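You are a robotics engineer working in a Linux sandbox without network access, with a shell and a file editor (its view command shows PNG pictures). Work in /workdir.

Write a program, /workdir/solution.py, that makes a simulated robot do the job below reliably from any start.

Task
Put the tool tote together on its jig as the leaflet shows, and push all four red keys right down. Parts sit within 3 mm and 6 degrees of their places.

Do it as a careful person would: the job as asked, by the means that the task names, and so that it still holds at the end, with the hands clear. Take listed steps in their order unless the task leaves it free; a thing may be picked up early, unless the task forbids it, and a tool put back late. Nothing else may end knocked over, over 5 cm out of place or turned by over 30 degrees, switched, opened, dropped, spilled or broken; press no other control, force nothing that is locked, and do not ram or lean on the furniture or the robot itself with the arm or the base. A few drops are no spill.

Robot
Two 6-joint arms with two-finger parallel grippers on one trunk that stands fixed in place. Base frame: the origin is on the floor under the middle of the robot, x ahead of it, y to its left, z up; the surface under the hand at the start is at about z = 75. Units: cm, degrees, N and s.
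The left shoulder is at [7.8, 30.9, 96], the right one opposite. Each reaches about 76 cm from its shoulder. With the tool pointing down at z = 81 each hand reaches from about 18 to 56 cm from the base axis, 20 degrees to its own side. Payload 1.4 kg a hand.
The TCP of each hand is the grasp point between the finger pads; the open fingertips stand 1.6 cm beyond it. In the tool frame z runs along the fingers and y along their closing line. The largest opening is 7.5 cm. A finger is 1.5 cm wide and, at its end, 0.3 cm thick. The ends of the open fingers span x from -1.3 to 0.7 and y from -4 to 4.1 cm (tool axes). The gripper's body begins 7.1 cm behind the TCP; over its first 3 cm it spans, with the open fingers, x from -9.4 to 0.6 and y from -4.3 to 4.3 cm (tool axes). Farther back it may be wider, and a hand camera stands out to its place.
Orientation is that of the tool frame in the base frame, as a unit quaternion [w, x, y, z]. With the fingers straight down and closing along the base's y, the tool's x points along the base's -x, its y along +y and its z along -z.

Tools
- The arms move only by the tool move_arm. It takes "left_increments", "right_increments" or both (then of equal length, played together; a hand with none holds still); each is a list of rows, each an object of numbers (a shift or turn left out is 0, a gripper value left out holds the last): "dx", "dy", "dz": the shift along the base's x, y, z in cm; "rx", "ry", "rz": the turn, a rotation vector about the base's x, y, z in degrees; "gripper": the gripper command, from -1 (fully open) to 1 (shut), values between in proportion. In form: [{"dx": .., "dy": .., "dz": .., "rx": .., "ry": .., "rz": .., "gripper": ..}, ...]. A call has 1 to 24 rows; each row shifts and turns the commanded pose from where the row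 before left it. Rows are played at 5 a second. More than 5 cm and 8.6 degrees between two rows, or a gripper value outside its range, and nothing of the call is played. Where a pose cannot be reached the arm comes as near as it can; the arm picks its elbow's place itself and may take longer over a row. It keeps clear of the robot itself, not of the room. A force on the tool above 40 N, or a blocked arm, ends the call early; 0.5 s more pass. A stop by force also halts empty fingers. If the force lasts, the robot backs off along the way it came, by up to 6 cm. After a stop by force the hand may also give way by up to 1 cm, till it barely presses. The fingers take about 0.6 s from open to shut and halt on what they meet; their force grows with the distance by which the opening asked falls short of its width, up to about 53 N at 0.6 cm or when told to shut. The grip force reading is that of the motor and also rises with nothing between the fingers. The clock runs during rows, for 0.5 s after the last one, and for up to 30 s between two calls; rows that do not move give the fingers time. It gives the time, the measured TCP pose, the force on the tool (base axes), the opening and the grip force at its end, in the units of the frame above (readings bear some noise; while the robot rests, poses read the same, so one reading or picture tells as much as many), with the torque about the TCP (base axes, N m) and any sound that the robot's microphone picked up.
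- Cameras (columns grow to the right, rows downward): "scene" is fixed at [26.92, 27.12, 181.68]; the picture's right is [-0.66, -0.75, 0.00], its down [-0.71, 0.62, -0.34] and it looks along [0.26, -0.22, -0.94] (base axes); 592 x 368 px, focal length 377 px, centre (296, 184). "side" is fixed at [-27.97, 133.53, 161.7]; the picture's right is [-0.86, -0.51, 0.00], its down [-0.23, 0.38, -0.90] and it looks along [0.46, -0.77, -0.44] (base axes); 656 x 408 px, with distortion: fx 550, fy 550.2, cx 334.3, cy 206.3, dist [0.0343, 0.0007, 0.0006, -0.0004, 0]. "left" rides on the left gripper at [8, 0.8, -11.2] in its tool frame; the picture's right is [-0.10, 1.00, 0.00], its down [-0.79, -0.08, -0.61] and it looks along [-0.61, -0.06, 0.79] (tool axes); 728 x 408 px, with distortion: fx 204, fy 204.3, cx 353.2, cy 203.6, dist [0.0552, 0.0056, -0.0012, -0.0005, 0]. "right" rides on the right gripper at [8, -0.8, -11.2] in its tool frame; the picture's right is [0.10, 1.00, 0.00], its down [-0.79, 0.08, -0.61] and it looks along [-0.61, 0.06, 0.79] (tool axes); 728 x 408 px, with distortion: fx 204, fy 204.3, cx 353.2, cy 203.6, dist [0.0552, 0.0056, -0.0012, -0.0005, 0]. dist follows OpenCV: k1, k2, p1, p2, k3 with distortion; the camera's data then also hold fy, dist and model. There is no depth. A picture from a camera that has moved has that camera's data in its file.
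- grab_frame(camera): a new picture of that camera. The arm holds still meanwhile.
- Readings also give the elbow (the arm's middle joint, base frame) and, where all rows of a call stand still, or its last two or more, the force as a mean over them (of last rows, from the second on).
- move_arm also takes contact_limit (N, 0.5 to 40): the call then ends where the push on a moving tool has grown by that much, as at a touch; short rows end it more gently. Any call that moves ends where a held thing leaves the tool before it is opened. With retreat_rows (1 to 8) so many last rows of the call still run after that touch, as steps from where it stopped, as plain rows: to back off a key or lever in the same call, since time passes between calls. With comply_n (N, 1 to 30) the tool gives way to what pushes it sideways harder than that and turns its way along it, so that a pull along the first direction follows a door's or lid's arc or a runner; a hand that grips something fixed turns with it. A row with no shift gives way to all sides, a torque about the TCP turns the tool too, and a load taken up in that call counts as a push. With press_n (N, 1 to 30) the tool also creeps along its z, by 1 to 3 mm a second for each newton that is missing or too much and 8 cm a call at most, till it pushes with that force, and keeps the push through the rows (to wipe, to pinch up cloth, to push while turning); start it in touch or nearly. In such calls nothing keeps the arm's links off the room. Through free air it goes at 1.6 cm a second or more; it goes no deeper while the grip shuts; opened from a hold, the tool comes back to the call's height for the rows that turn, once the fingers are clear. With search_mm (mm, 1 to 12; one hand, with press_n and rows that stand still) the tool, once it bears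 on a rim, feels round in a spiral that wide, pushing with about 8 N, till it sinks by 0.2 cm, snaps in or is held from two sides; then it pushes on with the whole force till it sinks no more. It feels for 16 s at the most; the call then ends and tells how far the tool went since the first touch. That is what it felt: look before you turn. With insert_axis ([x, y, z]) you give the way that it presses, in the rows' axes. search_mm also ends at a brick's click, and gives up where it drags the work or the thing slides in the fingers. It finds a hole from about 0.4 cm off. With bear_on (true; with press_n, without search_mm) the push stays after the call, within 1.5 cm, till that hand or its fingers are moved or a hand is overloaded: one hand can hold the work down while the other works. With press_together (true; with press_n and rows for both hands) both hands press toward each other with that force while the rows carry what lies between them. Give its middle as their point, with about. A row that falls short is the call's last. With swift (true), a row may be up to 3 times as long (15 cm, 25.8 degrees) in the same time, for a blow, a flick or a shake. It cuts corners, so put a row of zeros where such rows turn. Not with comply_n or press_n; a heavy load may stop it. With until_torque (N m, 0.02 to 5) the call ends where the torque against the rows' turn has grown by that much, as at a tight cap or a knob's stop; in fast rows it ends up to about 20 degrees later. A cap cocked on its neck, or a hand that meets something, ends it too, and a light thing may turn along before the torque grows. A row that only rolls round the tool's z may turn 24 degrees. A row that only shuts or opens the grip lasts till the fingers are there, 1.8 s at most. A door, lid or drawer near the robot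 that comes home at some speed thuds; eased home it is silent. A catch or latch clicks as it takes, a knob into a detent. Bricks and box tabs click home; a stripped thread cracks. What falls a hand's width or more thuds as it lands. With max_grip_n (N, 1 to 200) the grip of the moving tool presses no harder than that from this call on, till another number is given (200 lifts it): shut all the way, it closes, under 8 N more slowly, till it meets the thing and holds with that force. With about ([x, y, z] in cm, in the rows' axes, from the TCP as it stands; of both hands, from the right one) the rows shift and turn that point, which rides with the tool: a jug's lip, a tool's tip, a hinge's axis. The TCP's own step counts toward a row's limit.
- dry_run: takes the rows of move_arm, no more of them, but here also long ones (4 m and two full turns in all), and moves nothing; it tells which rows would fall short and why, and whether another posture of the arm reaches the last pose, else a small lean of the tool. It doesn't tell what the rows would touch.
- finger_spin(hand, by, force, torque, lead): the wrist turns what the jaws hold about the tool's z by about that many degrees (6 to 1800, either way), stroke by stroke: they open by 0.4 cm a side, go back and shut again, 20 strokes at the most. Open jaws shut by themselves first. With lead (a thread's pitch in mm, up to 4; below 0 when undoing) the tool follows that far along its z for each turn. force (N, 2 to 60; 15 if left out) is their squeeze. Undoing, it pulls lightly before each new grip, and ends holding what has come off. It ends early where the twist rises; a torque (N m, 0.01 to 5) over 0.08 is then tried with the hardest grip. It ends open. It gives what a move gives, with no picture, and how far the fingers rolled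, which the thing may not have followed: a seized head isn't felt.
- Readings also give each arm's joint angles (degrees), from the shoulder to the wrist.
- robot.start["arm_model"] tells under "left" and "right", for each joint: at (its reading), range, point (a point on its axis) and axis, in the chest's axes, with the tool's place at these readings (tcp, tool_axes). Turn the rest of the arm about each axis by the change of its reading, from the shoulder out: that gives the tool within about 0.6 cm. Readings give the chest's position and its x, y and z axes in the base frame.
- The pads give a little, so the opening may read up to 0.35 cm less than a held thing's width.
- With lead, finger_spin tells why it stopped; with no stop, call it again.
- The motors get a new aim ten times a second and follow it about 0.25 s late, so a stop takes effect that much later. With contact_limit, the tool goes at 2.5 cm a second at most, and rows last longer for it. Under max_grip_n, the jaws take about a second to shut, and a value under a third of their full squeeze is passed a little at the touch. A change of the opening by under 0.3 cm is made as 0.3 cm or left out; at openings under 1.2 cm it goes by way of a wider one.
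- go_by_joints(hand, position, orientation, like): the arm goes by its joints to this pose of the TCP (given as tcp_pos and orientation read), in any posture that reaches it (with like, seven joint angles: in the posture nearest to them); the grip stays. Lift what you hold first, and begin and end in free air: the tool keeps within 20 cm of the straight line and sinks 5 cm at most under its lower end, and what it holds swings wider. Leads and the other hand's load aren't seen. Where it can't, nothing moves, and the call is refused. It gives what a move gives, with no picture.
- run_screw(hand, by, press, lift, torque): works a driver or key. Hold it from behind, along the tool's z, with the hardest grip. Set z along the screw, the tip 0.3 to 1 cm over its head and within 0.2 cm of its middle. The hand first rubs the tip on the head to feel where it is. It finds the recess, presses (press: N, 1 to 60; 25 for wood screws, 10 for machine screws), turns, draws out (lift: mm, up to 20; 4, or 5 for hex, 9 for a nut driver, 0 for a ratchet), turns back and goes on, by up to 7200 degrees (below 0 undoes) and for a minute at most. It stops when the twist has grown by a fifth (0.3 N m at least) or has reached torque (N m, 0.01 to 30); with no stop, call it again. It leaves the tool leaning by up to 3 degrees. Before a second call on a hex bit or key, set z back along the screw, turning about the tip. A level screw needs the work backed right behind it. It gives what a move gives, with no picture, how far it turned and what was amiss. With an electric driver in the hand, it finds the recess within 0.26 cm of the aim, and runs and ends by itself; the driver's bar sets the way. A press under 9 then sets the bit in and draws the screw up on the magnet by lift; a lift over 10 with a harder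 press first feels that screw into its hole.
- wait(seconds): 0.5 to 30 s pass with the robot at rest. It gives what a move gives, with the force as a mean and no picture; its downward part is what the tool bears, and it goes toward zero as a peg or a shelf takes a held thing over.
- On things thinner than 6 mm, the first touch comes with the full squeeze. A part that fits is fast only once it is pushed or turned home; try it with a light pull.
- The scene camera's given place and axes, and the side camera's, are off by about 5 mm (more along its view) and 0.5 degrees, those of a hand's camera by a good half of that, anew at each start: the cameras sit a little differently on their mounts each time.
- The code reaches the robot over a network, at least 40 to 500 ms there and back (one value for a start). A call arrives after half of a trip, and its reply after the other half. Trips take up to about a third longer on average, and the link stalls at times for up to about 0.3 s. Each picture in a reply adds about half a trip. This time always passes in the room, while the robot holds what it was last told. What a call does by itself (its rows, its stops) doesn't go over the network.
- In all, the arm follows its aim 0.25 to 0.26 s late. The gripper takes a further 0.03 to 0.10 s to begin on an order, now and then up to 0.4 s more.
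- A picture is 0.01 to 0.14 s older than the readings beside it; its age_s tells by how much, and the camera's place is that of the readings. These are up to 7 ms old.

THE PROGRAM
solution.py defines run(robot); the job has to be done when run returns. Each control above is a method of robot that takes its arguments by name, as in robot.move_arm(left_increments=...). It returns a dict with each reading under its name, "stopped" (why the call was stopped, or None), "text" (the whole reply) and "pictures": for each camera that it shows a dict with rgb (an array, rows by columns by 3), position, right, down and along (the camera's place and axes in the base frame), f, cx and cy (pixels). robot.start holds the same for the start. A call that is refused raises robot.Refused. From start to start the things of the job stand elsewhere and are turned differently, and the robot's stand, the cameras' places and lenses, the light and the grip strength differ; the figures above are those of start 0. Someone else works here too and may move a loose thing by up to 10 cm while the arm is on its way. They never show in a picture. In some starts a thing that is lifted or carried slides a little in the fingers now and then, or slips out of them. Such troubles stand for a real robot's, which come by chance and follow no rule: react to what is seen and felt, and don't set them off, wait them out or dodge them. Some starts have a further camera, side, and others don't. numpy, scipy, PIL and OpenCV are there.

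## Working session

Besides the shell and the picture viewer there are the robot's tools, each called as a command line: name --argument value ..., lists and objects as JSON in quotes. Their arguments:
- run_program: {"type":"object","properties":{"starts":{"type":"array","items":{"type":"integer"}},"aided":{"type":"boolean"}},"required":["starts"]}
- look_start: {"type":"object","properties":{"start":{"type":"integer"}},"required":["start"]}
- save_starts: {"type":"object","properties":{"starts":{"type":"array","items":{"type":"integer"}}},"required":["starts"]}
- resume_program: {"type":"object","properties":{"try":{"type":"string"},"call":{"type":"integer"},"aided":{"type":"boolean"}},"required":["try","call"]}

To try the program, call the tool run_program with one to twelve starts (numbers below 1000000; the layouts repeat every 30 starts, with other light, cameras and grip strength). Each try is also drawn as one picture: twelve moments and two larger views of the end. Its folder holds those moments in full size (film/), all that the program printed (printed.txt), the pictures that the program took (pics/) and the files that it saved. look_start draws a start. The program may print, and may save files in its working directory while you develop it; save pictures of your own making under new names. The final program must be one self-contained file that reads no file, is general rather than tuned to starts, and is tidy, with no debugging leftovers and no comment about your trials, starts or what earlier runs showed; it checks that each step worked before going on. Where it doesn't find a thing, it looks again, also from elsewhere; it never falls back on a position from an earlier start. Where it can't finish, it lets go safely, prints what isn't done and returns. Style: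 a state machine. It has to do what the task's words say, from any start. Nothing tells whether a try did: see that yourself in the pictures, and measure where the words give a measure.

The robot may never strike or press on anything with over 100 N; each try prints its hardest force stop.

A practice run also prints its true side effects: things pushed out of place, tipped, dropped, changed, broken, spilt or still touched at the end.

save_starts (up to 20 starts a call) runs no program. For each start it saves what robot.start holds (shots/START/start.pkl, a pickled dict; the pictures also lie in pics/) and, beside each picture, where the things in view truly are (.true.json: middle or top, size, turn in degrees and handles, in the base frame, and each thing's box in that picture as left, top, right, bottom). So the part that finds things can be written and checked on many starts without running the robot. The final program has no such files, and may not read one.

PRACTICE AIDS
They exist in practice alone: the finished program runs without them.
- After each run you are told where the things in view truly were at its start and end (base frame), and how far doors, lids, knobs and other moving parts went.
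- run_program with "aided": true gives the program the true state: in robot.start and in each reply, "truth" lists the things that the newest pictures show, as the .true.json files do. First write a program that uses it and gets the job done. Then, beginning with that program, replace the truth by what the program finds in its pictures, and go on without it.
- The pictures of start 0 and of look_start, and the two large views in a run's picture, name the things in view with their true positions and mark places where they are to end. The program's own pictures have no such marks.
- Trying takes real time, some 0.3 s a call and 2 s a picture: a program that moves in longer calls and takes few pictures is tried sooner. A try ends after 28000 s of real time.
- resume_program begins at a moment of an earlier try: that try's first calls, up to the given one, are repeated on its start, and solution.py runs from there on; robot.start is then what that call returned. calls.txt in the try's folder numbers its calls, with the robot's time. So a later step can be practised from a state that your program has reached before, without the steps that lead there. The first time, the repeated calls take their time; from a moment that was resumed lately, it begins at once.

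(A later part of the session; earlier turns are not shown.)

```bash
cd /workdir && cat src/80_job.py
```

```text
# ---------------------------------------------------------------- the job

# Setbacks that are borne for one part.
PATIENCE = 10
SEARCH_SPOTS = np.array([(-5, 28), (-15, 28), (-13, 14), (-3, 41), (-15, 42), (8, 41), (7, 25), (0, 17), (-14, 0),
                         (0, 0), (10, 8), (10, -10), (-12, -16), (2, -20), (-12, -34), (4, -36)])


def kit():
    """The bottom, the parts that stand in the jig's holders, and the loose ones."""
    end, side, divider, key = end_shape(), side_shape(), divider_shape(), key_shape()
    return [Body("bottom", bottom_shape(), SAME),
            Body("end", end, shift(5, 22.2, 0)), Body("end", end, shift(5, -22.2, 0) @ HALF_TURN),
            Body("side", side, shift(0, -30, 0)), Body("side", side, shift(0, -36, 0) @ HALF_TURN),
            Body("divider", divider, shift(5, 29, 0)), Body("divider", divider, shift(5, 34.5, 0)),
            Body("handle", handle_shape()), *(Body("key", key) for _ in range(4))]


class Job:
    """The state machine: each state is a method that returns the next one."""

    def __init__(self, robot):
        self.robot = robot
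        self.world = World([Body(name, shape, shift(*place, 0)) for name, shape, place in jig_shapes()], kit())
        first = 6 * len(self.world.parts)
        left, right = Arm(robot, "left", SAME, first), Arm(robot, "right", SAME, first + len(Arm.DOUBT))
        self.world.arms, left.other, right.other = [left, right], right, left
        self.hands = Handling(self.world)
        self.planner = self.hands.planner
        self.slots = leaflet()
        self.slot = self.slots[0]
        self.slot.part, self.world.parts[0].slot = self.world.parts[0], self.slot
        self.place, self.inspected, self.views = None, None, []

    @property
    def arm(self):
        return self.world.arms[self.slot.sign < 0]

    @property
    def carrier(self):
        return next((arm for arm in self.world.arms if arm.held), None)

    def nearest_arm(self, spot):
        return self.world.arms[int(spot[1] < -5)]

    def step(self, state):
        try:
            return state()
        except Exception as trouble:
            print(f"{self.slot.label}, {state.__name__}: {trouble}")
            self.slot.setbacks += 1
            if state == self.finish:
                return None
            if state == self.give_up:
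                return self.finish
            if self.slot.setbacks > PATIENCE:
                return self.give_up
            return state if state in (self.find_jig, self.survey) else self.recover

    # -------- finding things

    def find_jig(self):
        for arm in self.world.arms:
            arm.sweep(np.linspace(arm.angles, arm.parked(), 5))
        cameras = [name for name in ("scene", "side") if name in self.robot.start["pictures"]]
        camera = cameras[self.slot.setbacks % len(cameras)]
        base, match = self.world.find_jig(View(self.robot.grab_frame(camera=camera)["pictures"][camera]))
        if match < 0.3:
            raise Setback("the jig is not to be seen")
        for arm in self.world.arms:
            arm.base = base
            arm.refresh()
        for part in self.world.parts[:7]:
            self.world.loosen([part], spread((0.15, 0.06, 0.01), (0.3, 0.1, 0.4)))
        return self.survey

    def survey(self):
        """Looks the board over, which also tells how each arm differs from its readings."""
        left, right = self.world.arms
        for arm, place, heading, lean in ((right, (-9, -26, 19), 0, 10), (right, (-9, -12, 18), 20, 15),
                                          (left, (-9, 15, 19), -15, 12), (left, (-9, 35, 19), 0, 10)):
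            self.hands.go(arm, tool_at(place, heading, lean))
            self.world.look(arm, fingers=True)
        self.hands.observe(left)
        for place, heading, lean in (((-4, 26, 19), -50, 14), ((-7, 19, 18), 0, 10)):
            self.hands.go(left, tool_at(place, heading, lean))
            self.hands.observe(left)
        return self.next_slot

    def next_slot(self):
        empty = [slot for slot in self.slots if slot.part is None]
        if not empty:
            return self.check_tote
        self.slot = empty[0]
        return self.fetch if all(part.known for part in self.world.parts) else self.search

    def search(self):
        """Looks for lost parts all over the board, beginning where they were last."""
        last = next(part for part in self.world.parts if not part.known).pose[:2, 3]
        toward = (Z, Z - 0.4 * X, Z + 0.4 * Y, Z - 0.4 * Y)[self.slot.setbacks % 4]
        for spot in sorted(SEARCH_SPOTS, key=lambda spot: np.linalg.norm(spot - last) * last.any()):
            spots = np.array([(*spot, 1)]) + 4 * np.array([X, Y, -X, -Y, 0 * Z])
            self.hands.look_at(self.nearest_arm(spot), spots, toward, 22)
            if all(part.known for part in self.world.parts):
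                break
        return self.fetch

    # -------- fetching a part

    def holds_for(self, slot):
        arm = self.world.arms[slot.sign < 0]
        return [hold for hold in slot.holds
                if self.planner.merit(arm, shift(slot.offsets) @ slot.nominal @ hold, 0.0, self.world.parts) > 0] or slot.holds

    def fetch(self):
        slot, arm = self.slot, self.arm
        parts = [part for part in self.world.parts if part.name == slot.kind and part.known and not part.slot]
        if not parts:
            raise Setback(f"no {slot.kind} is to be seen")
        if any(map(slot.has_taken, parts)):
            return self.regrip
        obstacles = self.planner.obstacles(slot, parts[0].shape)
        if obstacles:
            later = next(other for other in self.slots if other.kind == obstacles[0].name and other.part is None)
            plans = [self.planner.relay(obstacles[0], self.world.arms[later.sign < 0], self.holds_for(later))]
        else:
            plans = self.planner.plan(parts, arm, self.holds_for(slot))
        if not any(plans):
            part = (obstacles or parts)[slot.setbacks % len(obstacles or parts)]
            self.hands.inspect(self.nearest_arm(part.pose[:3, 3]), part)
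            raise Setback(f"no way to take the {(obstacles or parts)[0].name}")
        grasp, self.place = max(plans, key=lambda plan: plan[0].merit + 0.3 * (plan[0].part is self.inspected))
        if grasp.part is not self.inspected and (slot.setbacks or grasp.part.name in ("key", "handle")):
            self.hands.inspect(grasp.arm, grasp.part)
            self.inspected = grasp.part
            return self.fetch
        self.inspected = None
        self.hands.take(grasp)
        self.hands.lift(grasp.arm)
        return self.carry_over if self.place is None else self.relay

    def relay(self):
        arm = self.carrier
        part = self.hands.set_down(arm, self.place)
        self.planner.withdraw(arm)
        self.slot.relays += 1
        self.hands.inspect(self.arm, part)
        self.inspected = part
        if self.slot.relays > PATIENCE:
            raise Setback("the part keeps lying badly")
        return self.fetch

    def shift_hold(self):
        """Stands a panel on the board, and moves the loosened fingers along it to a proper hold."""
        arm = self.carrier
        part = self.hands.set_down(arm, self.place)
        grasp = next(iter(self.planner.grasps(arm, part, self.holds_for(self.slot))), None)
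        if grasp is None:
            raise Setback(f"no way to take the {part.name} again")
        self.world.relabel(part, grasp.turn)
        self.hands.seize(arm, part, grasp.hold)
        self.hands.lift(arm)
        self.place = None
        return self.carry_over

    def regrip(self):
        """Takes hold again of a part that is partly in."""
        slot = self.slot
        part = next(part for part in self.world.parts if part.name == slot.kind and not part.slot and slot.has_taken(part))
        holds = self.holds_for(slot)
        if slot.kind == "handle":
            holds = [hold for hold in HANDLE_END_HOLDS if self.planner.merit(self.arm, slot.goal @ hold, 3.0, [part]) > 0.5]
        grasp = next((grasp for grasp in self.planner.grasps(self.arm, part, holds) if np.allclose(grasp.turn, SAME)), None)
        if grasp is None:
            raise Setback(f"no way to take the {part.name} again")
        self.hands.take(grasp)
        self.place = None
        return self.fitting()

    def carry_over(self):
        self.hands.go(self.arm, self.slot.way[0] @ inverse(self.arm.held.local))
        return self.fitting()

    # -------- fitting it

    def fitting(self):
        by_its_end = self.slot.kind == "handle" and inverse(self.arm.held.local)[0, 3] > 11
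        return self.push_handle if by_its_end else getattr(self, "fit_" + self.slot.kind)

    def post_observer(self, spots, toward, distance, way=None):
        tools = (self.slot.way if way is None else way) @ inverse(self.arm.held.local)
        self.hands.post_observer(self.arm, tools, spots, toward, distance)
        self.hands.watch(self.arm)

    def line_up(self, offset, shifts, turns, spot):
        """Brings the part to the mouth of its slot, unless it is in already."""
        if not self.slot.has_taken(self.arm.held):
            self.hands.bring(self.arm, shift(offset) @ self.slot.goal, shifts, turns, spot)

    def drive(self, depths, spot, stride, wiggle, aside=(0, 0, 0)):
        """Slides the part in, and checks at each depth short of its place that it has got there."""
        hands, arm, slot = self.hands, self.arm, self.slot
        for depth in depths:
            for attempt in range(2):
                most = 3 + slot.has_taken(arm.held) * min(3 * attempt + slot.setbacks, 6)
                hands.insert(arm, slot, aside, spot, depth, stride, most, wiggle)
                hands.watch(arm)
                if slot.astray(arm.held) > 1:
                    raise Setback(f"the {slot.kind} has missed the way in")
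                if hands.offset(arm, slot.goal, spot)[:3] @ slot.inward < depth + 0.15:
                    break
            else:
                raise Setback(f"the {slot.kind} does not go in")

    def fit_end(self):
        s, mortise = self.slot.sign, (0, 0, 3.1)
        self.post_observer([(x, 15.2 * s, z) for x in (-4, 0, 4) for z in (4, 9)], (-0.4, -s, 0.7), 20)
        self.line_up((0, 5.6 * s, 0.4), 0.15, 1, mortise)
        self.line_up((0, 5.3 * s, 0.06), (0.08, 0.15, 0.06), 0.7, mortise)
        self.drive((FITS["end"].entry, 2.0, 0.05), mortise, 0.7, sway(0.2 * X, 0.15 * Z), 0.05 * Z)
        return self.release

    def fit_key(self):
        s, level, tip, wiggle = self.slot.sign, self.slot.nominal[2, 3], (0, 0, -2.6), sway(0.15 * X, 0.15 * Y)
        self.post_observer([(-0.6, y * s, level + z) for y in (11.7, 12.7) for z in (0.7, 2, 3.4)], (-1, 0.25 * s, 0.5), 17)
        self.line_up((0, 0.15 * s, 3.2), (0.1, 0.1, 0.15), 1.2, tip)
        self.drive([FITS["key"].entry], tip, 0.7, wiggle)
        self.hands.insert(self.arm, self.slot, 0 * Z, tip, 0.1, 0.7, 4, wiggle)
        self.hands.watch(self.arm)
        return self.release

    def fit_side(self):
        """The side is lowered askew into the open top of one groove, and pushed against that groove's floor.

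        That leaves room to swing it into the other one."""
        hands, arm, slot, middle = self.hands, self.arm, self.slot, (0, 0, 0)
        s, wiggle = np.sign(slot.nominal[0, 3]), sway(0.1 * X, 0.15 * Y)
        self.post_observer([(5 * s, y, z) for y in (-10, 9.9) for z in (12.5, 15)], (-1, 0.15, 0.7), 20)
        for y in -s * np.array([0.25, 0.35, 0.18, 0.45]):
            stands_out = max(-s * hands.offset(arm, slot.goal, (x, 0, 0))[0] for x in (-10, 10))
            if slot.has_taken(arm.held) and (stands_out < 0.3 or slot.short_by(arm.held) < 6):
                break
            askew = shift(0.75 * s, 0, 0) @ slot.goal @ spin("z", -3.2 * DEG)
            hands.bring(arm, shift(0, -y, 8.7) @ askew, (0.12, 0.1, 0.25), 0.6)
            way = [arm.held.pose, shift(0, -y, 7.15) @ askew, shift(0, y, 7.1) @ askew,
                   shift(-0.2 * s, y, 7.1) @ slot.goal, shift(-0.2 * s, y / 2, 6.5) @ slot.goal]
            for start, end in zip(way, way[1:]):
                hands.stroke(arm, start, end, middle, 0 * Z)
        self.drive([5.9], middle, 0.6, wiggle, -0.15 * s * X)
        self.drive((3, 0.12), middle, 0.8, wiggle)
        return self.release

    def fit_divider(self):
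        y, middle = self.slot.nominal[1, 3], (0, 0, 0)
        self.post_observer([(x, y, z) for x in (-4.6, 4.6) for z in (9, 11)], (-1, -0.3, 1), 18)
        self.line_up((0, 0, 5.4), (0.08, 0.05, 0.15), 0.5, middle)
        self.drive((FITS["divider"].entry, 0.1), middle, 0.6, sway(0.1 * X, 0.2 * Y))
        return self.release

    def fit_handle(self):
        """Feeds the handle through the left end, as far as a hold at its middle allows."""
        tip, wiggle = (-15, 0, 0), sway(0.2 * X, 0.2 * Z)
        self.post_observer([(x, y, HANDLE_Z + z) for x, z in ((-1.2, 0), (0, 0.9)) for y in (12, 14, 17)], (-1, 0.3, 0.5), 20)
        self.line_up((0, 27, 0), (0.1, 0.2, 0.1), 0.7, tip)
        self.drive([FITS["handle"].entry], tip, 0.7, wiggle)
        self.drive((18, 13.2 - inverse(self.arm.held.local @ inverse(CONTACT))[0, 3]), tip, 1.5, wiggle)
        self.hands.let_go(self.arm)
        self.hands.review(self.arm)
        return self.regrip

    def push_handle(self):
        tip, wiggle = (-15, 0, 0), rock((0, END_Y, HANDLE_Z), 0.9 * DEG * X, 0.9 * DEG * Z)
        self.post_observer([(x, y, HANDLE_Z + z) for x, z in ((-1.2, 0), (0, 0.9)) for y in (-9.9, -8, -5)],
                           (-1, 0.3, 0.7), 18, shift(np.outer((12, 0), Y)) @ self.slot.goal)
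        if self.slot.short_by(self.arm.held) > 3.7:
            self.drive([5.9], tip, 1.5, wiggle)
            self.hands.bring(self.arm, shift(0, 5.6, 0) @ self.slot.goal, (0.12, 0.3, 0.12), 1.5, tip)
        self.drive((3.5, 0.03), tip, 0.7, wiggle)
        return self.release

    def release(self):
        slot, part = self.slot, self.arm.held
        rest = shift(-max(slot.short_by(part) - 0.1, 0) * slot.inward) @ slot.goal
        self.hands.let_go(self.arm)
        self.world.assume(part, rest, FITS[slot.kind].slack, shift(rest[:3, 3]))
        part.slot, slot.part = slot, part
        self.views = self.hands.review(self.arm)
        return self.seat_key if part.name == "key" else self.check_fit

    def seat_key(self):
        """Pushes the key right down with the shut fingertips."""
        hands, arm, key, s = self.hands, self.arm, self.slot.part, self.slot.sign
        if not self.slot.has_taken(key):
            return self.check_fit
        corner, top = np.array([-0.4, 0, 1.5]), carry(key.pose, np.array([(0, 0, 2.6)]))[0]
        tools = [tool_at(top + (0, (1.15 * np.cos(lean * DEG) - 0.6) * s, 0), -90 * s, lean, 180) @ shift(-corner)
                 for lean in (8, 15, 22, 30, 40)]
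        tool = max(tools, key=lambda tool: min(arm.room(arm.angles_for(shift(0, 0, 1.5) @ tool)), 2))
        arm.grip(0)
        hands.go(arm, shift(0, 0.3 * s, 2.2) @ tool)
        hands.observe(arm)
        arm.settle(shift(0, 0, 0.5) @ tool, 0.08, 1, corner)
        hands.observe(arm)
        hands.press(arm, tool, corner, -Z, min(12 + 6 * self.slot.setbacks, 30) * np.array([0, 0.2, 0.4, 0.7, 1, 1, 1, 0.6, 0.3, 0]))
        self.world.loosen([key], spread((0.02, 0.02, 0.3), 0.5))
        self.views += hands.review(arm)
        return self.check_fit

    # -------- checking and making good

    def check_fit(self):
        """The part that was let go must show in its place; if it does not, it is looked at from closer by."""
        slot, part = self.slot, self.slot.part
        for toward in (Z - X, Z - X + slot.sign * Y, None):
            shows = any(view.shares.get(part, 0) > 0.42 for view in self.views)
            if shows and slot.is_met():
                return self.next_slot
            if toward is not None:
                self.world.loosen([part], spread(0.15, 1))
                self.views = [self.hands.look_at(self.arm, top_of(part), toward, 14 + 0.3 * np.ptp(top_of(part), axis=0).max())]
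        slot.part, part.slot, part.known = None, None, shows
        raise Setback(f"the {slot.label} is not in its place")

    def check_tote(self):
        for part in self.world.parts:
            self.world.loosen([part], spread(0.05, 0.5))
        for arm in self.world.arms:
            spots = np.array(list(itertools.product((-5, 5), np.array([0, 13]) * arm.sign, (6, 15))))
            self.hands.look_at(arm, spots, Z - X + arm.sign * Y, 24)
        raised = [slot for slot in self.slots if slot.kind == "key" and not slot.is_met() and slot.setbacks < 2]
        if not raised:
            return self.finish
        self.slot = raised[0]
        self.slot.part.slot = self.slot.part = None
        raise Setback("it has come up")

    def recover(self):
        """Goes on from what the hands hold and the cameras show."""
        hands, slot, arm = self.hands, self.slot, self.carrier
        if arm is None or hands.has_lost(arm):
            for arm in self.world.arms:
                if carry(arm.pose, hand_points(arm.opening))[:, 2].min() < 16:
                    hands.review(arm)
            if slot.part is None or not slot.hosts:
                return self.next_slot
            return self.seat_key if slot.kind == "key" and slot.setbacks < 4 else self.check_fit
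        arm.ease_off()
        if hands.observer is None and not slot.has_taken(arm.held):
            hands.post_observer(arm, arm.pose[None], top_of(arm.held), broadside(arm.held, arm.other), 22)
        hands.watch(arm)
        if self.place is None and slot.has_taken(arm.held):
            return self.fitting()
        if self.place is None and slot.setbacks % 4 < 3 and self.holds_well(arm):
            return self.fitting() if slot.is_near(arm.held) else self.carry_over
        if slot.is_near(arm.held):
            hands.move(arm, shift(min(slot.short_by(arm.held) - FITS[slot.kind].entry - 2, 0) * slot.inward) @ arm.held.pose)
        self.place = self.resting_place(arm)
        return self.relay if KINDS[arm.held.name].lifts else self.shift_hold

    def holds_well(self, arm):
        """Whether the part still sits in the fingers about as it was taken."""
        pads = inverse(arm.held.local) @ CONTACT
        return any(np.abs(apart(pads, hold @ CONTACT) / spread(1.8, 15)).max() < 1 for hold in self.slot.holds)

    def resting_place(self, arm):
        part, planner = arm.held, self.planner
        handy = planner.handy_places(part, self.arm, self.holds_for(self.slot)) if part.name == self.slot.kind else []
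        goals = (planner.setting_down(arm, part, inverse(part.local), place, (0, 48, -48)[:3 if KINDS[part.name].lifts else 1])
                 for place in itertools.chain(handy, planner.free_places(part, arm.sign)))
        goal = next((goal for goal in goals if goal is not None), None)
        if goal is None:
            raise Setback(f"no place to put the {part.name} down")
        return goal

    def give_up(self):
        arm = self.carrier
        if arm and not self.hands.has_lost(arm) and not self.slot.has_taken(arm.held):
            self.hands.set_down(arm, self.resting_place(arm))
        return self.finish

    def finish(self):
        if self.carrier:
            self.hands.let_go(self.carrier)
        undone = [slot.label for slot in self.slots[1:] if slot.part is None or not slot.is_met()]
        print("Not done: " + ", ".join(undone) if undone else "The tote is together, with all four keys down.")
        for arm in 2 * self.world.arms:
            with contextlib.suppress(Setback):
                self.hands.park(arm)
        return None


def run(robot):
    job = Job(robot)
    state = job.find_jig
    while state:
        state = job.step(state)
```

```bash
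cd /workdir && cat src/70_skills.py
```

```text
# ---------------------------------------------------------------- looking, taking and putting down

SEIZED = spread((0.05, 0.04, 0.05), (0.5, 0.5, 0.7))
SLIP = spread((0.06, 0.01, 0.06), (0.2, 0.8, 0.3))
NUDGED = spread((0.25, 0.25, 0.03), (0.7, 0.7, 4))
JOSTLED = spread((0.02, 0.02, 0.005), (0.15, 0.05, 0.1))


def top_of(part):
    """Points spread over the upper half of a part."""
    spots = carry(part.pose, np.array(list(itertools.product(*np.linspace(part.shape.low, part.shape.high, 3).T))))
    return spots[spots[:, 2] > spots[:, 2].mean() + 0.2]


def upright_at(part):
    return shift(centre_of(part)[:3, 3])


def broadside(part, arm):
    """The way from a part to where an arm's camera would see one of its gripped faces, from the front and above."""
    face = part.holder.pose[:3, 1]
    return face * np.sign(face @ (arm.pose - part.pose)[:3, 3]) + 0.6 * (Z - X)


def sway(*shifts):
    """Two small shifts to wiggle a part by."""
    return np.c_[np.array(shifts), np.zeros((2, 3))]


def rock(pivot, *turns):
    """Two small turns about a point to wiggle a part by."""
    return np.c_[np.cross(pivot, turns), np.array(turns)]


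class Handling:
    """Single actions of the hands, each checked by the cameras."""

    def __init__(self, world):
        self.world, self.planner, self.observer = world, Planner(world), None

    def park(self, arm):
        if np.abs(arm.angles - arm.parked()).max() > 5 * DEG:
            self.planner.travel(arm, arm.place(arm.parked()))

    def go(self, arm, goal, opening=None):
        """Travels with one arm, once the other is out of the way."""
        self.observer = None
        with contextlib.suppress(Setback):
            self.park(arm.other)
        self.planner.travel(arm, goal, opening)

    def post_observer(self, arm, tools, spots, toward, distance):
        """Brings the idle hand to where its camera sees the other one at work."""
        observer = arm.other
        tool = self.planner.vantage(observer, np.array(spots, float), np.array(toward), distance, tools)
        self.observer = None
        if tool is not None:
            with contextlib.suppress(Setback):
                self.planner.travel(observer, tool, OPEN)
                self.observer = observer

    def find(self, arm, view, part, near=None):
        """Looks for a part in a picture, and keeps the pose whose silhouette and edges agree best."""
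        world, part.known = self.world, False
        before, outcomes = world.save(), []
        for place, merit in Finder(world, arm, view, part).candidates(near):
            world.assume(part, place, np.minimum(unrest(place, part.shape), spread(0.4, 10)), place)
            world.absorb(arm, view)
            if view.shares.get(part, merit - 0.2) > 0.35:
                outcomes.append((merit + 0.7 * view.shares.get(part, 0), world.save(), view.shares))
            world.restore(before)
        if outcomes:
            _, best, view.shares = max(outcomes, key=lambda outcome: outcome[0])
            world.restore(best)
        view.pose = arm.camera
        return part.known

    def observe(self, arm, fingers=False):
        """Looks, forgets loose parts that are gone from their places, and finds lost ones."""
        view = self.world.look(arm, fingers)
        if view.fit < POOR_FIT:
            return view
        for part in self.world.parts[1:]:
            if part.known and not part.holder and not part.slot and np.linalg.norm(part.pose[:3, 3] - view.pose[:3, 3]) < 35:
                part.known = not self.world.is_gone(arm, view, part)
        for kind in KINDS:
            lost = [part for part in self.world.parts if part.name == kind and not part.known]
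            while lost and self.find(arm, view, lost[0]):
                lost.pop(0)
        return view

    def look_at(self, arm, spots, toward, distance):
        tool = self.planner.vantage(arm, spots, toward, distance)
        if tool is not None:
            self.go(arm, tool, OPEN)
        return self.observe(arm)

    def review(self, arm):
        """Draws an empty hand back, and looks at what it has left behind."""
        with contextlib.suppress(Setback):
            self.planner.withdraw(arm)
        return [self.observe(eye) for eye in (arm, self.observer) if eye]

    def inspect(self, arm, part):
        """Looks closely at a loose part from above and works out anew how it lies, until all of it is in view."""
        face = part.pose[:3, 1] * (1, 1, 0) * (not KINDS[part.name].lifts)
        for aside in (0 * Z, -0.4 * X, 0.4 * Y):
            middle, spots = centre_of(part)[:3, 3], top_of(part)
            toward = Z + aside + face * np.sign(face @ (arm.base[:3, 3] + 30 * arm.sign * Y - middle))
            tool = self.planner.vantage(arm, spots, toward, 15 + 0.25 * np.ptp(spots, axis=0).max())
            if tool is None:
                continue
            self.go(arm, tool, OPEN)
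            part.known = False
            view = self.world.look(arm)
            if not self.find(arm, view, part, middle):
                part.known = True
                if self.world.is_gone(arm, view, part):
                    part.known = False
                    raise Setback(f"the {part.name} is no longer where it was")
            elif self.planner.shown(arm, top_of(part), arm.pose[None], 6).all() and view.shares.get(part, 0) > 0.6:
                return

    def confirm(self, arm, part):
        """Makes sure that a part still is where the hand is going."""
        before = part.pose
        self.world.loosen([part], 0.1 * NUDGED, upright_at(part))
        view = self.observe(arm)
        if not part.known or np.abs(apart(part.pose, before) / spread(1.0, 20)).max() > 1:
            raise Setback(f"the {part.name} is no longer where it was")
        return view

    def take(self, grasp):
        _, arm, part, turn, hold, opening = grasp
        self.world.relabel(part, turn)
        self.planner.failed.append(part.pose @ hold)
        self.go(arm, backed_off(part.pose @ hold, self.planner.approach(part, hold)), opening)
        self.confirm(arm, part)
        arm.settle(backed_off(part.pose @ hold, self.planner.approach(part, hold)), 0.2, 1.5, tries=2)
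        self.seize(arm, part, hold)
        self.planner.failed.pop()

    def seize(self, arm, part, hold):
        """Moves the open fingers straight to a hold and shuts them."""
        arm.slide(part.pose @ hold, 0.8)
        if np.linalg.norm(arm.miss(part.pose @ hold)[:3]) > 0.6:
            raise Setback(f"something keeps the fingers from the {part.name}")
        self.confirm(arm, part)
        arm.settle(part.pose @ hold, 0.1, 1.0, CONTACT[:3, 3], 3)
        opening = arm.opening
        arm.grip(0)
        if abs(arm.opening - gripped_width(part, hold) + 0.1) > 0.3:
            arm.grip(opening)
            self.world.loosen([part], NUDGED, upright_at(part))
            raise Setback(f"the fingers did not close on the {part.name}")
        self.world.assume(part, arm.pose @ inverse(squared(inverse(part.pose) @ arm.pose)), SEIZED, arm.pose @ CONTACT, arm)
        arm.held, arm.width = part, arm.opening

    def lift(self, arm):
        arm.slide(shift(0, 0, 2.2) @ arm.pose, 0.6)
        self.watch(arm)

    def has_lost(self, arm):
        """Whether the part has slipped out of the fingers; if so, it counts as lost near the hand."""
        part = arm.held
        if part and arm.opening < arm.width - 0.5:
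            part.local = part.pose
            arm.held, part.holder, part.known = None, None, False
        return part is not arm.held

    def watch(self, arm):
        """Measures how the part sits in the fingers."""
        part, before = arm.held, arm.held.local
        if self.has_lost(arm):
            raise Setback(f"the {part.name} slipped out of the fingers")
        for fitted in self.world.parts:
            if fitted.slot:
                self.world.loosen([fitted], JOSTLED)
        self.world.loosen([part], SLIP * (1 if self.observer else 0.3), arm.pose @ CONTACT)
        eye = self.observer or arm
        view = self.observe(eye)
        share = view.shares.get(part, 1)
        if share < (0.65 if self.observer or part.name == "key" else 0.3 * (part.name == "end")):
            found = Finder(self.world, eye, view, part).candidates(centre_of(part)[:3, 3]) if share < 0.4 else []
            self.world.recapture(eye, view, part, slid(part), arm.pose @ CONTACT, [place for place, _ in found])
        if self.observer:
            self.observe(arm)
        if np.abs(apart(inverse(part.local) @ CONTACT, inverse(before) @ CONTACT) / spread(1.5, 15)).max() > 1:
            raise Setback(f"the {part.name} has slid in the fingers")

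    def offset(self, arm, goal, spot=(0, 0, 0)):
        """What is left to go for a spot of the held part: shift and turn."""
        return apart(goal @ shift(spot), arm.held.pose @ shift(spot))

    def move(self, arm, goal, pace=0.8, touching=False):
        arm.slide(goal @ inverse(arm.held.local), pace, touching)

    def bring(self, arm, goal, shifts, turns=0.7, spot=(0, 0, 0)):
        """Brings the held part to a pose in free air, until the pictures show it there."""
        for _ in range(3):
            local = arm.held.local
            arm.settle(goal @ inverse(local), shifts, turns, carry(local, np.array([spot]))[0])
            self.watch(arm)
            if (np.abs(self.offset(arm, goal, spot)) < 1.3 * spread(shifts, turns)).all():
                return True
        return False

    def stroke(self, arm, start, end, spot, force, wiggle=None):
        """Moves the held part from one pose to another, while in touch, and wiggles a spot of it if asked."""
        count = 12 if wiggle is not None else rows_for([start, end], 0.25) + 1
        frames = between(start, end, np.minimum(np.arange(1, count + 1) / (count - 1), 1))
        if wiggle is not None:
            phase = np.arange(1, count + 1) / count * 2 * np.pi
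            steps = np.outer(np.sin(2 * phase), wiggle[0]) + np.outer(np.sin(3 * phase), wiggle[1])
            frames = twist(steps) @ frames
        path = arm.angles_for(frames @ inverse(arm.held.local))
        arm.follow(path, True, lead=arm.give(path, force, carry(arm.held.local, np.array([spot]))[0]))

    def insert(self, arm, slot, aside, spot, depth, stride, most, wiggle):
        """Slides the held part into a slot until a spot of it is within a depth of its place, or it sticks or strays.

        Where it sticks, the push grows up to the most and the part is wiggled.
        """
        goal, way = shift(aside) @ slot.goal, slot.inward
        force, left = 0.0, self.offset(arm, goal, spot)[:3] @ way
        while left > depth and force <= most and slot.astray(arm.held) < 1.3:
            step = min(left - depth + 0.15, stride)
            self.stroke(arm, shift(-left * way) @ goal, shift((step - left) * way) @ goal, spot, force * way,
                        wiggle * min(0.8 + 0.2 * force, 1.6) if force else None)
            before, left = left, self.offset(arm, goal, spot)[:3] @ way
            force = max(force - 1.0, 0) if before - left > 0.4 * step else force + 1.0

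    def let_go(self, arm, slack=1.2):
        part = arm.held
        arm.grip(arm.width + slack)
        self.world.assume(part, part.pose, spread(0.15, 2), upright_at(part))
        arm.held = None

    def set_down(self, arm, place):
        part = arm.held
        self.go(arm, shift(0, 0, 1.5) @ place @ inverse(part.local))
        self.watch(arm)
        self.bring(arm, shift(0, 0, 0.6) @ place, 0.25, 2)
        self.move(arm, shift(0, 0, -0.05) @ place, touching=True)
        self.let_go(arm, 0.8)
        return part

    def press(self, arm, tool, spot, direction, forces):
        """Pushes with the shut fingertips, from a pose in touch, with one force after the other."""
        angles = arm.angles_for(tool)
        leads = np.array([arm.give(angles, force * direction, spot) for force in forces])
        arm.follow(np.tile(angles, (len(forces), 1)), True, lead=leads)
```

run_program --starts '[19]' --aided true

```text
start 19: the program ran to its end; ended at 1379 s after 944 calls; force stops 0; side effects: none; picture: runs/039_start19/film.png
truly, at the start (base frame, cm): tote end middle [56.5, -24.2, 83.4], turned -90.0 degrees; tote handle middle [49.5, 43.9, 76.9], turned 149.0 degrees; tote end middle [56.5, 20.2, 83.4], turned 90.0 degrees; tenon key middle [35.2, 31.6, 76.8], turned -62.0 degrees; tote side middle [51.5, -32.0, 78.6], turned 0.0 degrees; tenon key middle [48.1, 25.0, 76.8], turned -116.0 degrees; tote side middle [51.5, -38.0, 78.6], turned 180.0 degrees; tenon key middle [41.5, 22.1, 78.9], turned -90.0 degrees; tote divider middle [56.5, 27.0, 78.5], turned 0.0 degrees; tenon key middle [45.7, 17.1, 76.8], turned 96.0 degrees; tote divider middle [56.5, 32.5, 78.5], turned 0.0 degrees; tote bottom middle [51.5, -2.0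, 78.7], turned -90.0 degrees; tool tote jig board middle [49.0, -2.0, 77.2], turned -90.0 degrees
truly, at the end (base frame, cm): tote end middle [51.4, -12.8, 83.4], turned -90.0 degrees; tote handle middle [51.4, -2.2, 88.3], turned 90.0 degrees; tote end middle [51.5, 8.6, 83.4], turned 90.0 degrees; tenon key middle [51.5, 10.2, 79.7], turned -90.0 degrees; tote side middle [46.4, -2.1, 82.4], turned 90.0 degrees; tenon key middle [51.4, -14.3, 88.9], turned 90.0 degrees; tote side middle [56.4, -2.1, 82.4], turned -90.0 degrees; tenon key middle [51.4, 10.0, 88.9], turned -90.0 degrees; tote divider middle [51.5, -5.6, 82.3], turned 0.0 degrees; tenon key middle [51.4, -14.3, 79.7], turned 90.0 degrees; tote divider middle [51.4, 1.4, 82.3], turned 0.0 degrees
handle, carry_over: the left arm was stopped: stopped in row 1 (left hand): the held thing left the tool; the commanded pose is no
right key of the handle, fetch: the right arm was stopped: out of reach
right key of the handle, fetch: no clear way for the right arm
right key of the handle, fetch: no clear way for the right arm
The tote is together, with all four keys down.
```

View /workdir/runs/039_start19/film.png

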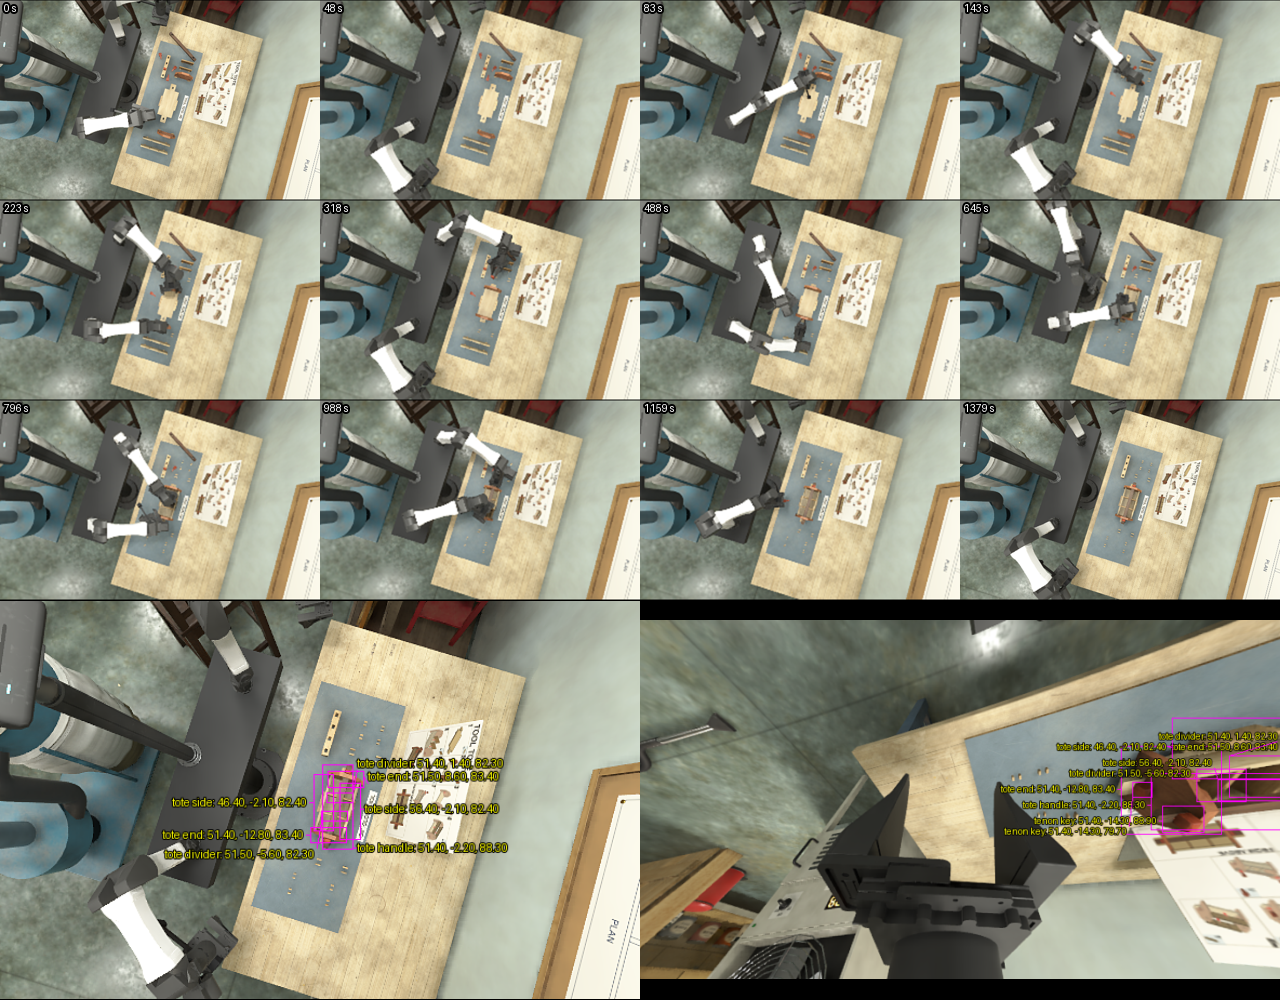

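```bash
cd /workdir && grep "##\|!!\|==" runs/039_start19/log.txt | cut -c1-200 | tail -80
```

```text
[350] == carry_over far side t=538
[354] == fit_side far side t=548
[393] == release far side t=596
[397] == check_fit far side t=600 (0.05 0.08 -0.04 | 0.1 0.2 -0.3) true(5.0 0.1 6.3 y-90 t0) est-true(0.06 -0.03 -0.04)
[397] == next_slot far side t=600 (0.05 0.08 -0.04 | 0.1 0.2 -0.3) true(5.0 0.1 6.3 y-90 t0) est-true(0.06 -0.03 -0.04)
[397] == fetch near side t=600
[415] == carry_over near side t=629
[419] == fit_side near side t=639
[450] == release near side t=680
[454] == check_fit near side t=684 (0.01 0.06 -0.06 | -0.0 0.9 0.0) true(-5.0 0.0 6.3 y90 t0) est-true(0.05 0.06 -0.06)
[454] == next_slot near side t=684 (0.01 0.06 -0.06 | -0.0 0.9 0.0) true(-5.0 0.0 6.3 y90 t0) est-true(0.05 0.06 -0.06)
[454] == fetch right divider t=684
[467] == carry_over right divider t=706
[471] == fit_divider right divider t=716
[499] == release right divider t=751
[503] == check_fit right divider t=755 (-0.00 0.04 0.05 | 0.1 -0.1 0.7) true(0.0 -3.4 6.2 y0 t0) est-true(-0.01 -0.06 0.05)
[503] == next_slot right divider t=755 (-0.00 0.04 0.05 | 0.1 -0.1 0.7) true(0.0 -3.4 6.2 y0 t0) est-true(-0.01 -0.06 0.05)
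[503] == fetch left divider t=755
[515] == carry_over left divider t=774
[519] == fit_divider left divider t=784
[540] == release left divider t=808
[544] == check_fit left divider t=812 (-0.03 0.06 0.04 | -0.2 -0.1 0.4) true(-0.1 3.6 6.2 y0 t0) est-true(0.07 -0.03 0.04)
[544] == next_slot left divider t=812 (-0.03 0.06 0.04 | -0.2 -0.1 0.4) true(-0.1 3.6 6.2 y0 t0) est-true(0.07 -0.03 0.04)
[544] == fetch handle t=812
[554] == fetch handle t=832
[564] == carry_over handle t=847
[566] !! stopped in row 1 (left hand): the held thing left the tool; the commanded pose is now the measured one ["left joints allow a turn about the tool's z of: [60.0, -170.0]", 'stopped in row 1 (le
[566] ## handle, carry_over: the left arm was stopped: stopped in row 1 (left hand): the held thing left the tool; the commanded pose is now the measured one
[566] == recover handle t=849
[568] == next_slot handle t=851
[568] == fetch handle t=851
[574] == fetch handle t=864
[584] == carry_over handle t=878
[587] == fit_handle handle t=884
[624] == regrip handle t=935
[636] == push_handle handle t=955
[670] == release handle t=999
[674] == check_fit handle t=1003 (-0.10 -0.40 -0.01 | -0.0 -0.1 -0.2) true(-0.1 -0.5 12.2 y90 t0) est-true(0.00 0.10 -0.01)
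[674] == next_slot handle t=1003 (-0.10 -0.40 -0.01 | -0.0 -0.1 -0.2) true(-0.1 -0.5 12.2 y90 t0) est-true(0.00 0.10 -0.01)
[674] == fetch left key of the handle t=1003
[683] == fetch left key of the handle t=1022
[694] == carry_over left key of the handle t=1035
[698] == fit_key left key of the handle t=1043
[718] == release left key of the handle t=1067
[722] == seat_key left key of the handle t=1071 (-0.07 -0.35 0.06 | -0.1 -0.1 -0.5) true(-0.1 11.7 12.8 y-90 t0) est-true(0.03 0.05 0.06)
[734] == check_fit left key of the handle t=1090 (-0.07 -0.35 -0.00 | -0.1 -0.1 -0.5) true(-0.1 11.8 12.8 y-90 t1) est-true(0.03 -0.05 -0.00)
[734] == next_slot left key of the handle t=1090 (-0.07 -0.35 -0.00 | -0.1 -0.1 -0.5) true(-0.1 11.8 12.8 y-90 t1) est-true(0.03 -0.05 -0.00)
[734] == fetch right key of the handle t=1090
[737] == fetch right key of the handle t=1095
[748] == relay right key of the handle t=1114
[768] == fetch right key of the handle t=1151
[772] !! None ["right hand out of reach, approached as far as the arm can: row 4 (row 4: the arm would meet the robot's body; short by 0.9 cm and 0.0 degrees)", "right joints allow a turn about the to
[772] ## right key of the handle, fetch: the right arm was stopped: out of reach
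[772] == recover right key of the handle t=1160
[774] == next_slot right key of the handle t=1162
[774] == fetch right key of the handle t=1162
[778] == fetch right key of the handle t=1170
[788] == relay right key of the handle t=1186
[803] == fetch right key of the handle t=1204
[823] ## right key of the handle, fetch: no clear way for the right arm
[823] == recover right key of the handle t=1204
[825] == next_slot right key of the handle t=1221
[825] == fetch right key of the handle t=1221
[828] == fetch right key of the handle t=1223
[848] ## right key of the handle, fetch: no clear way for the right arm
[848] == recover right key of the handle t=1223
[850] == next_slot right key of the handle t=1240
[850] == fetch right key of the handle t=1240
[853] == fetch right key of the handle t=1243
[863] == relay right key of the handle t=1257
[876] == fetch right key of the handle t=1271
[887] == carry_over right key of the handle t=1285
[892] == fit_key right key of the handle t=1298
[911] == release right key of the handle t=1322
[915] == seat_key right key of the handle t=1326 (-0.04 -0.34 -0.01 | -0.8 0.2 -0.2) true(-0.1 -12.4 12.8 y90 t0) est-true(0.06 -0.04 -0.01)
[932] == check_fit right key of the handle t=1352 (-0.01 -0.33 -0.02 | -0.8 0.3 -0.3) true(-0.1 -12.3 12.8 y90 t0) est-true(0.09 -0.13 -0.02)
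[932] == next_slot right key of the handle t=1352 (-0.01 -0.33 -0.02 | -0.8 0.3 -0.3) true(-0.1 -12.3 12.8 y90 t0) est-true(0.09 -0.13 -0.02)
[932] == check_tote right key of the handle t=1352 (-0.01 -0.33 -0.02 | -0.8 0.3 -0.3) true(-0.1 -12.3 12.8 y90 t0) est-true(0.09 -0.13 -0.02)
[942] == finish right key of the handle t=1373 (-0.04 -0.24 -0.04 | -0.5 0.1 -0.2) true(-0.1 -12.3 12.8 y90 t0) est-true(0.06 -0.04 -0.04)
[942] ## The tote is together, with all four keys down.
```

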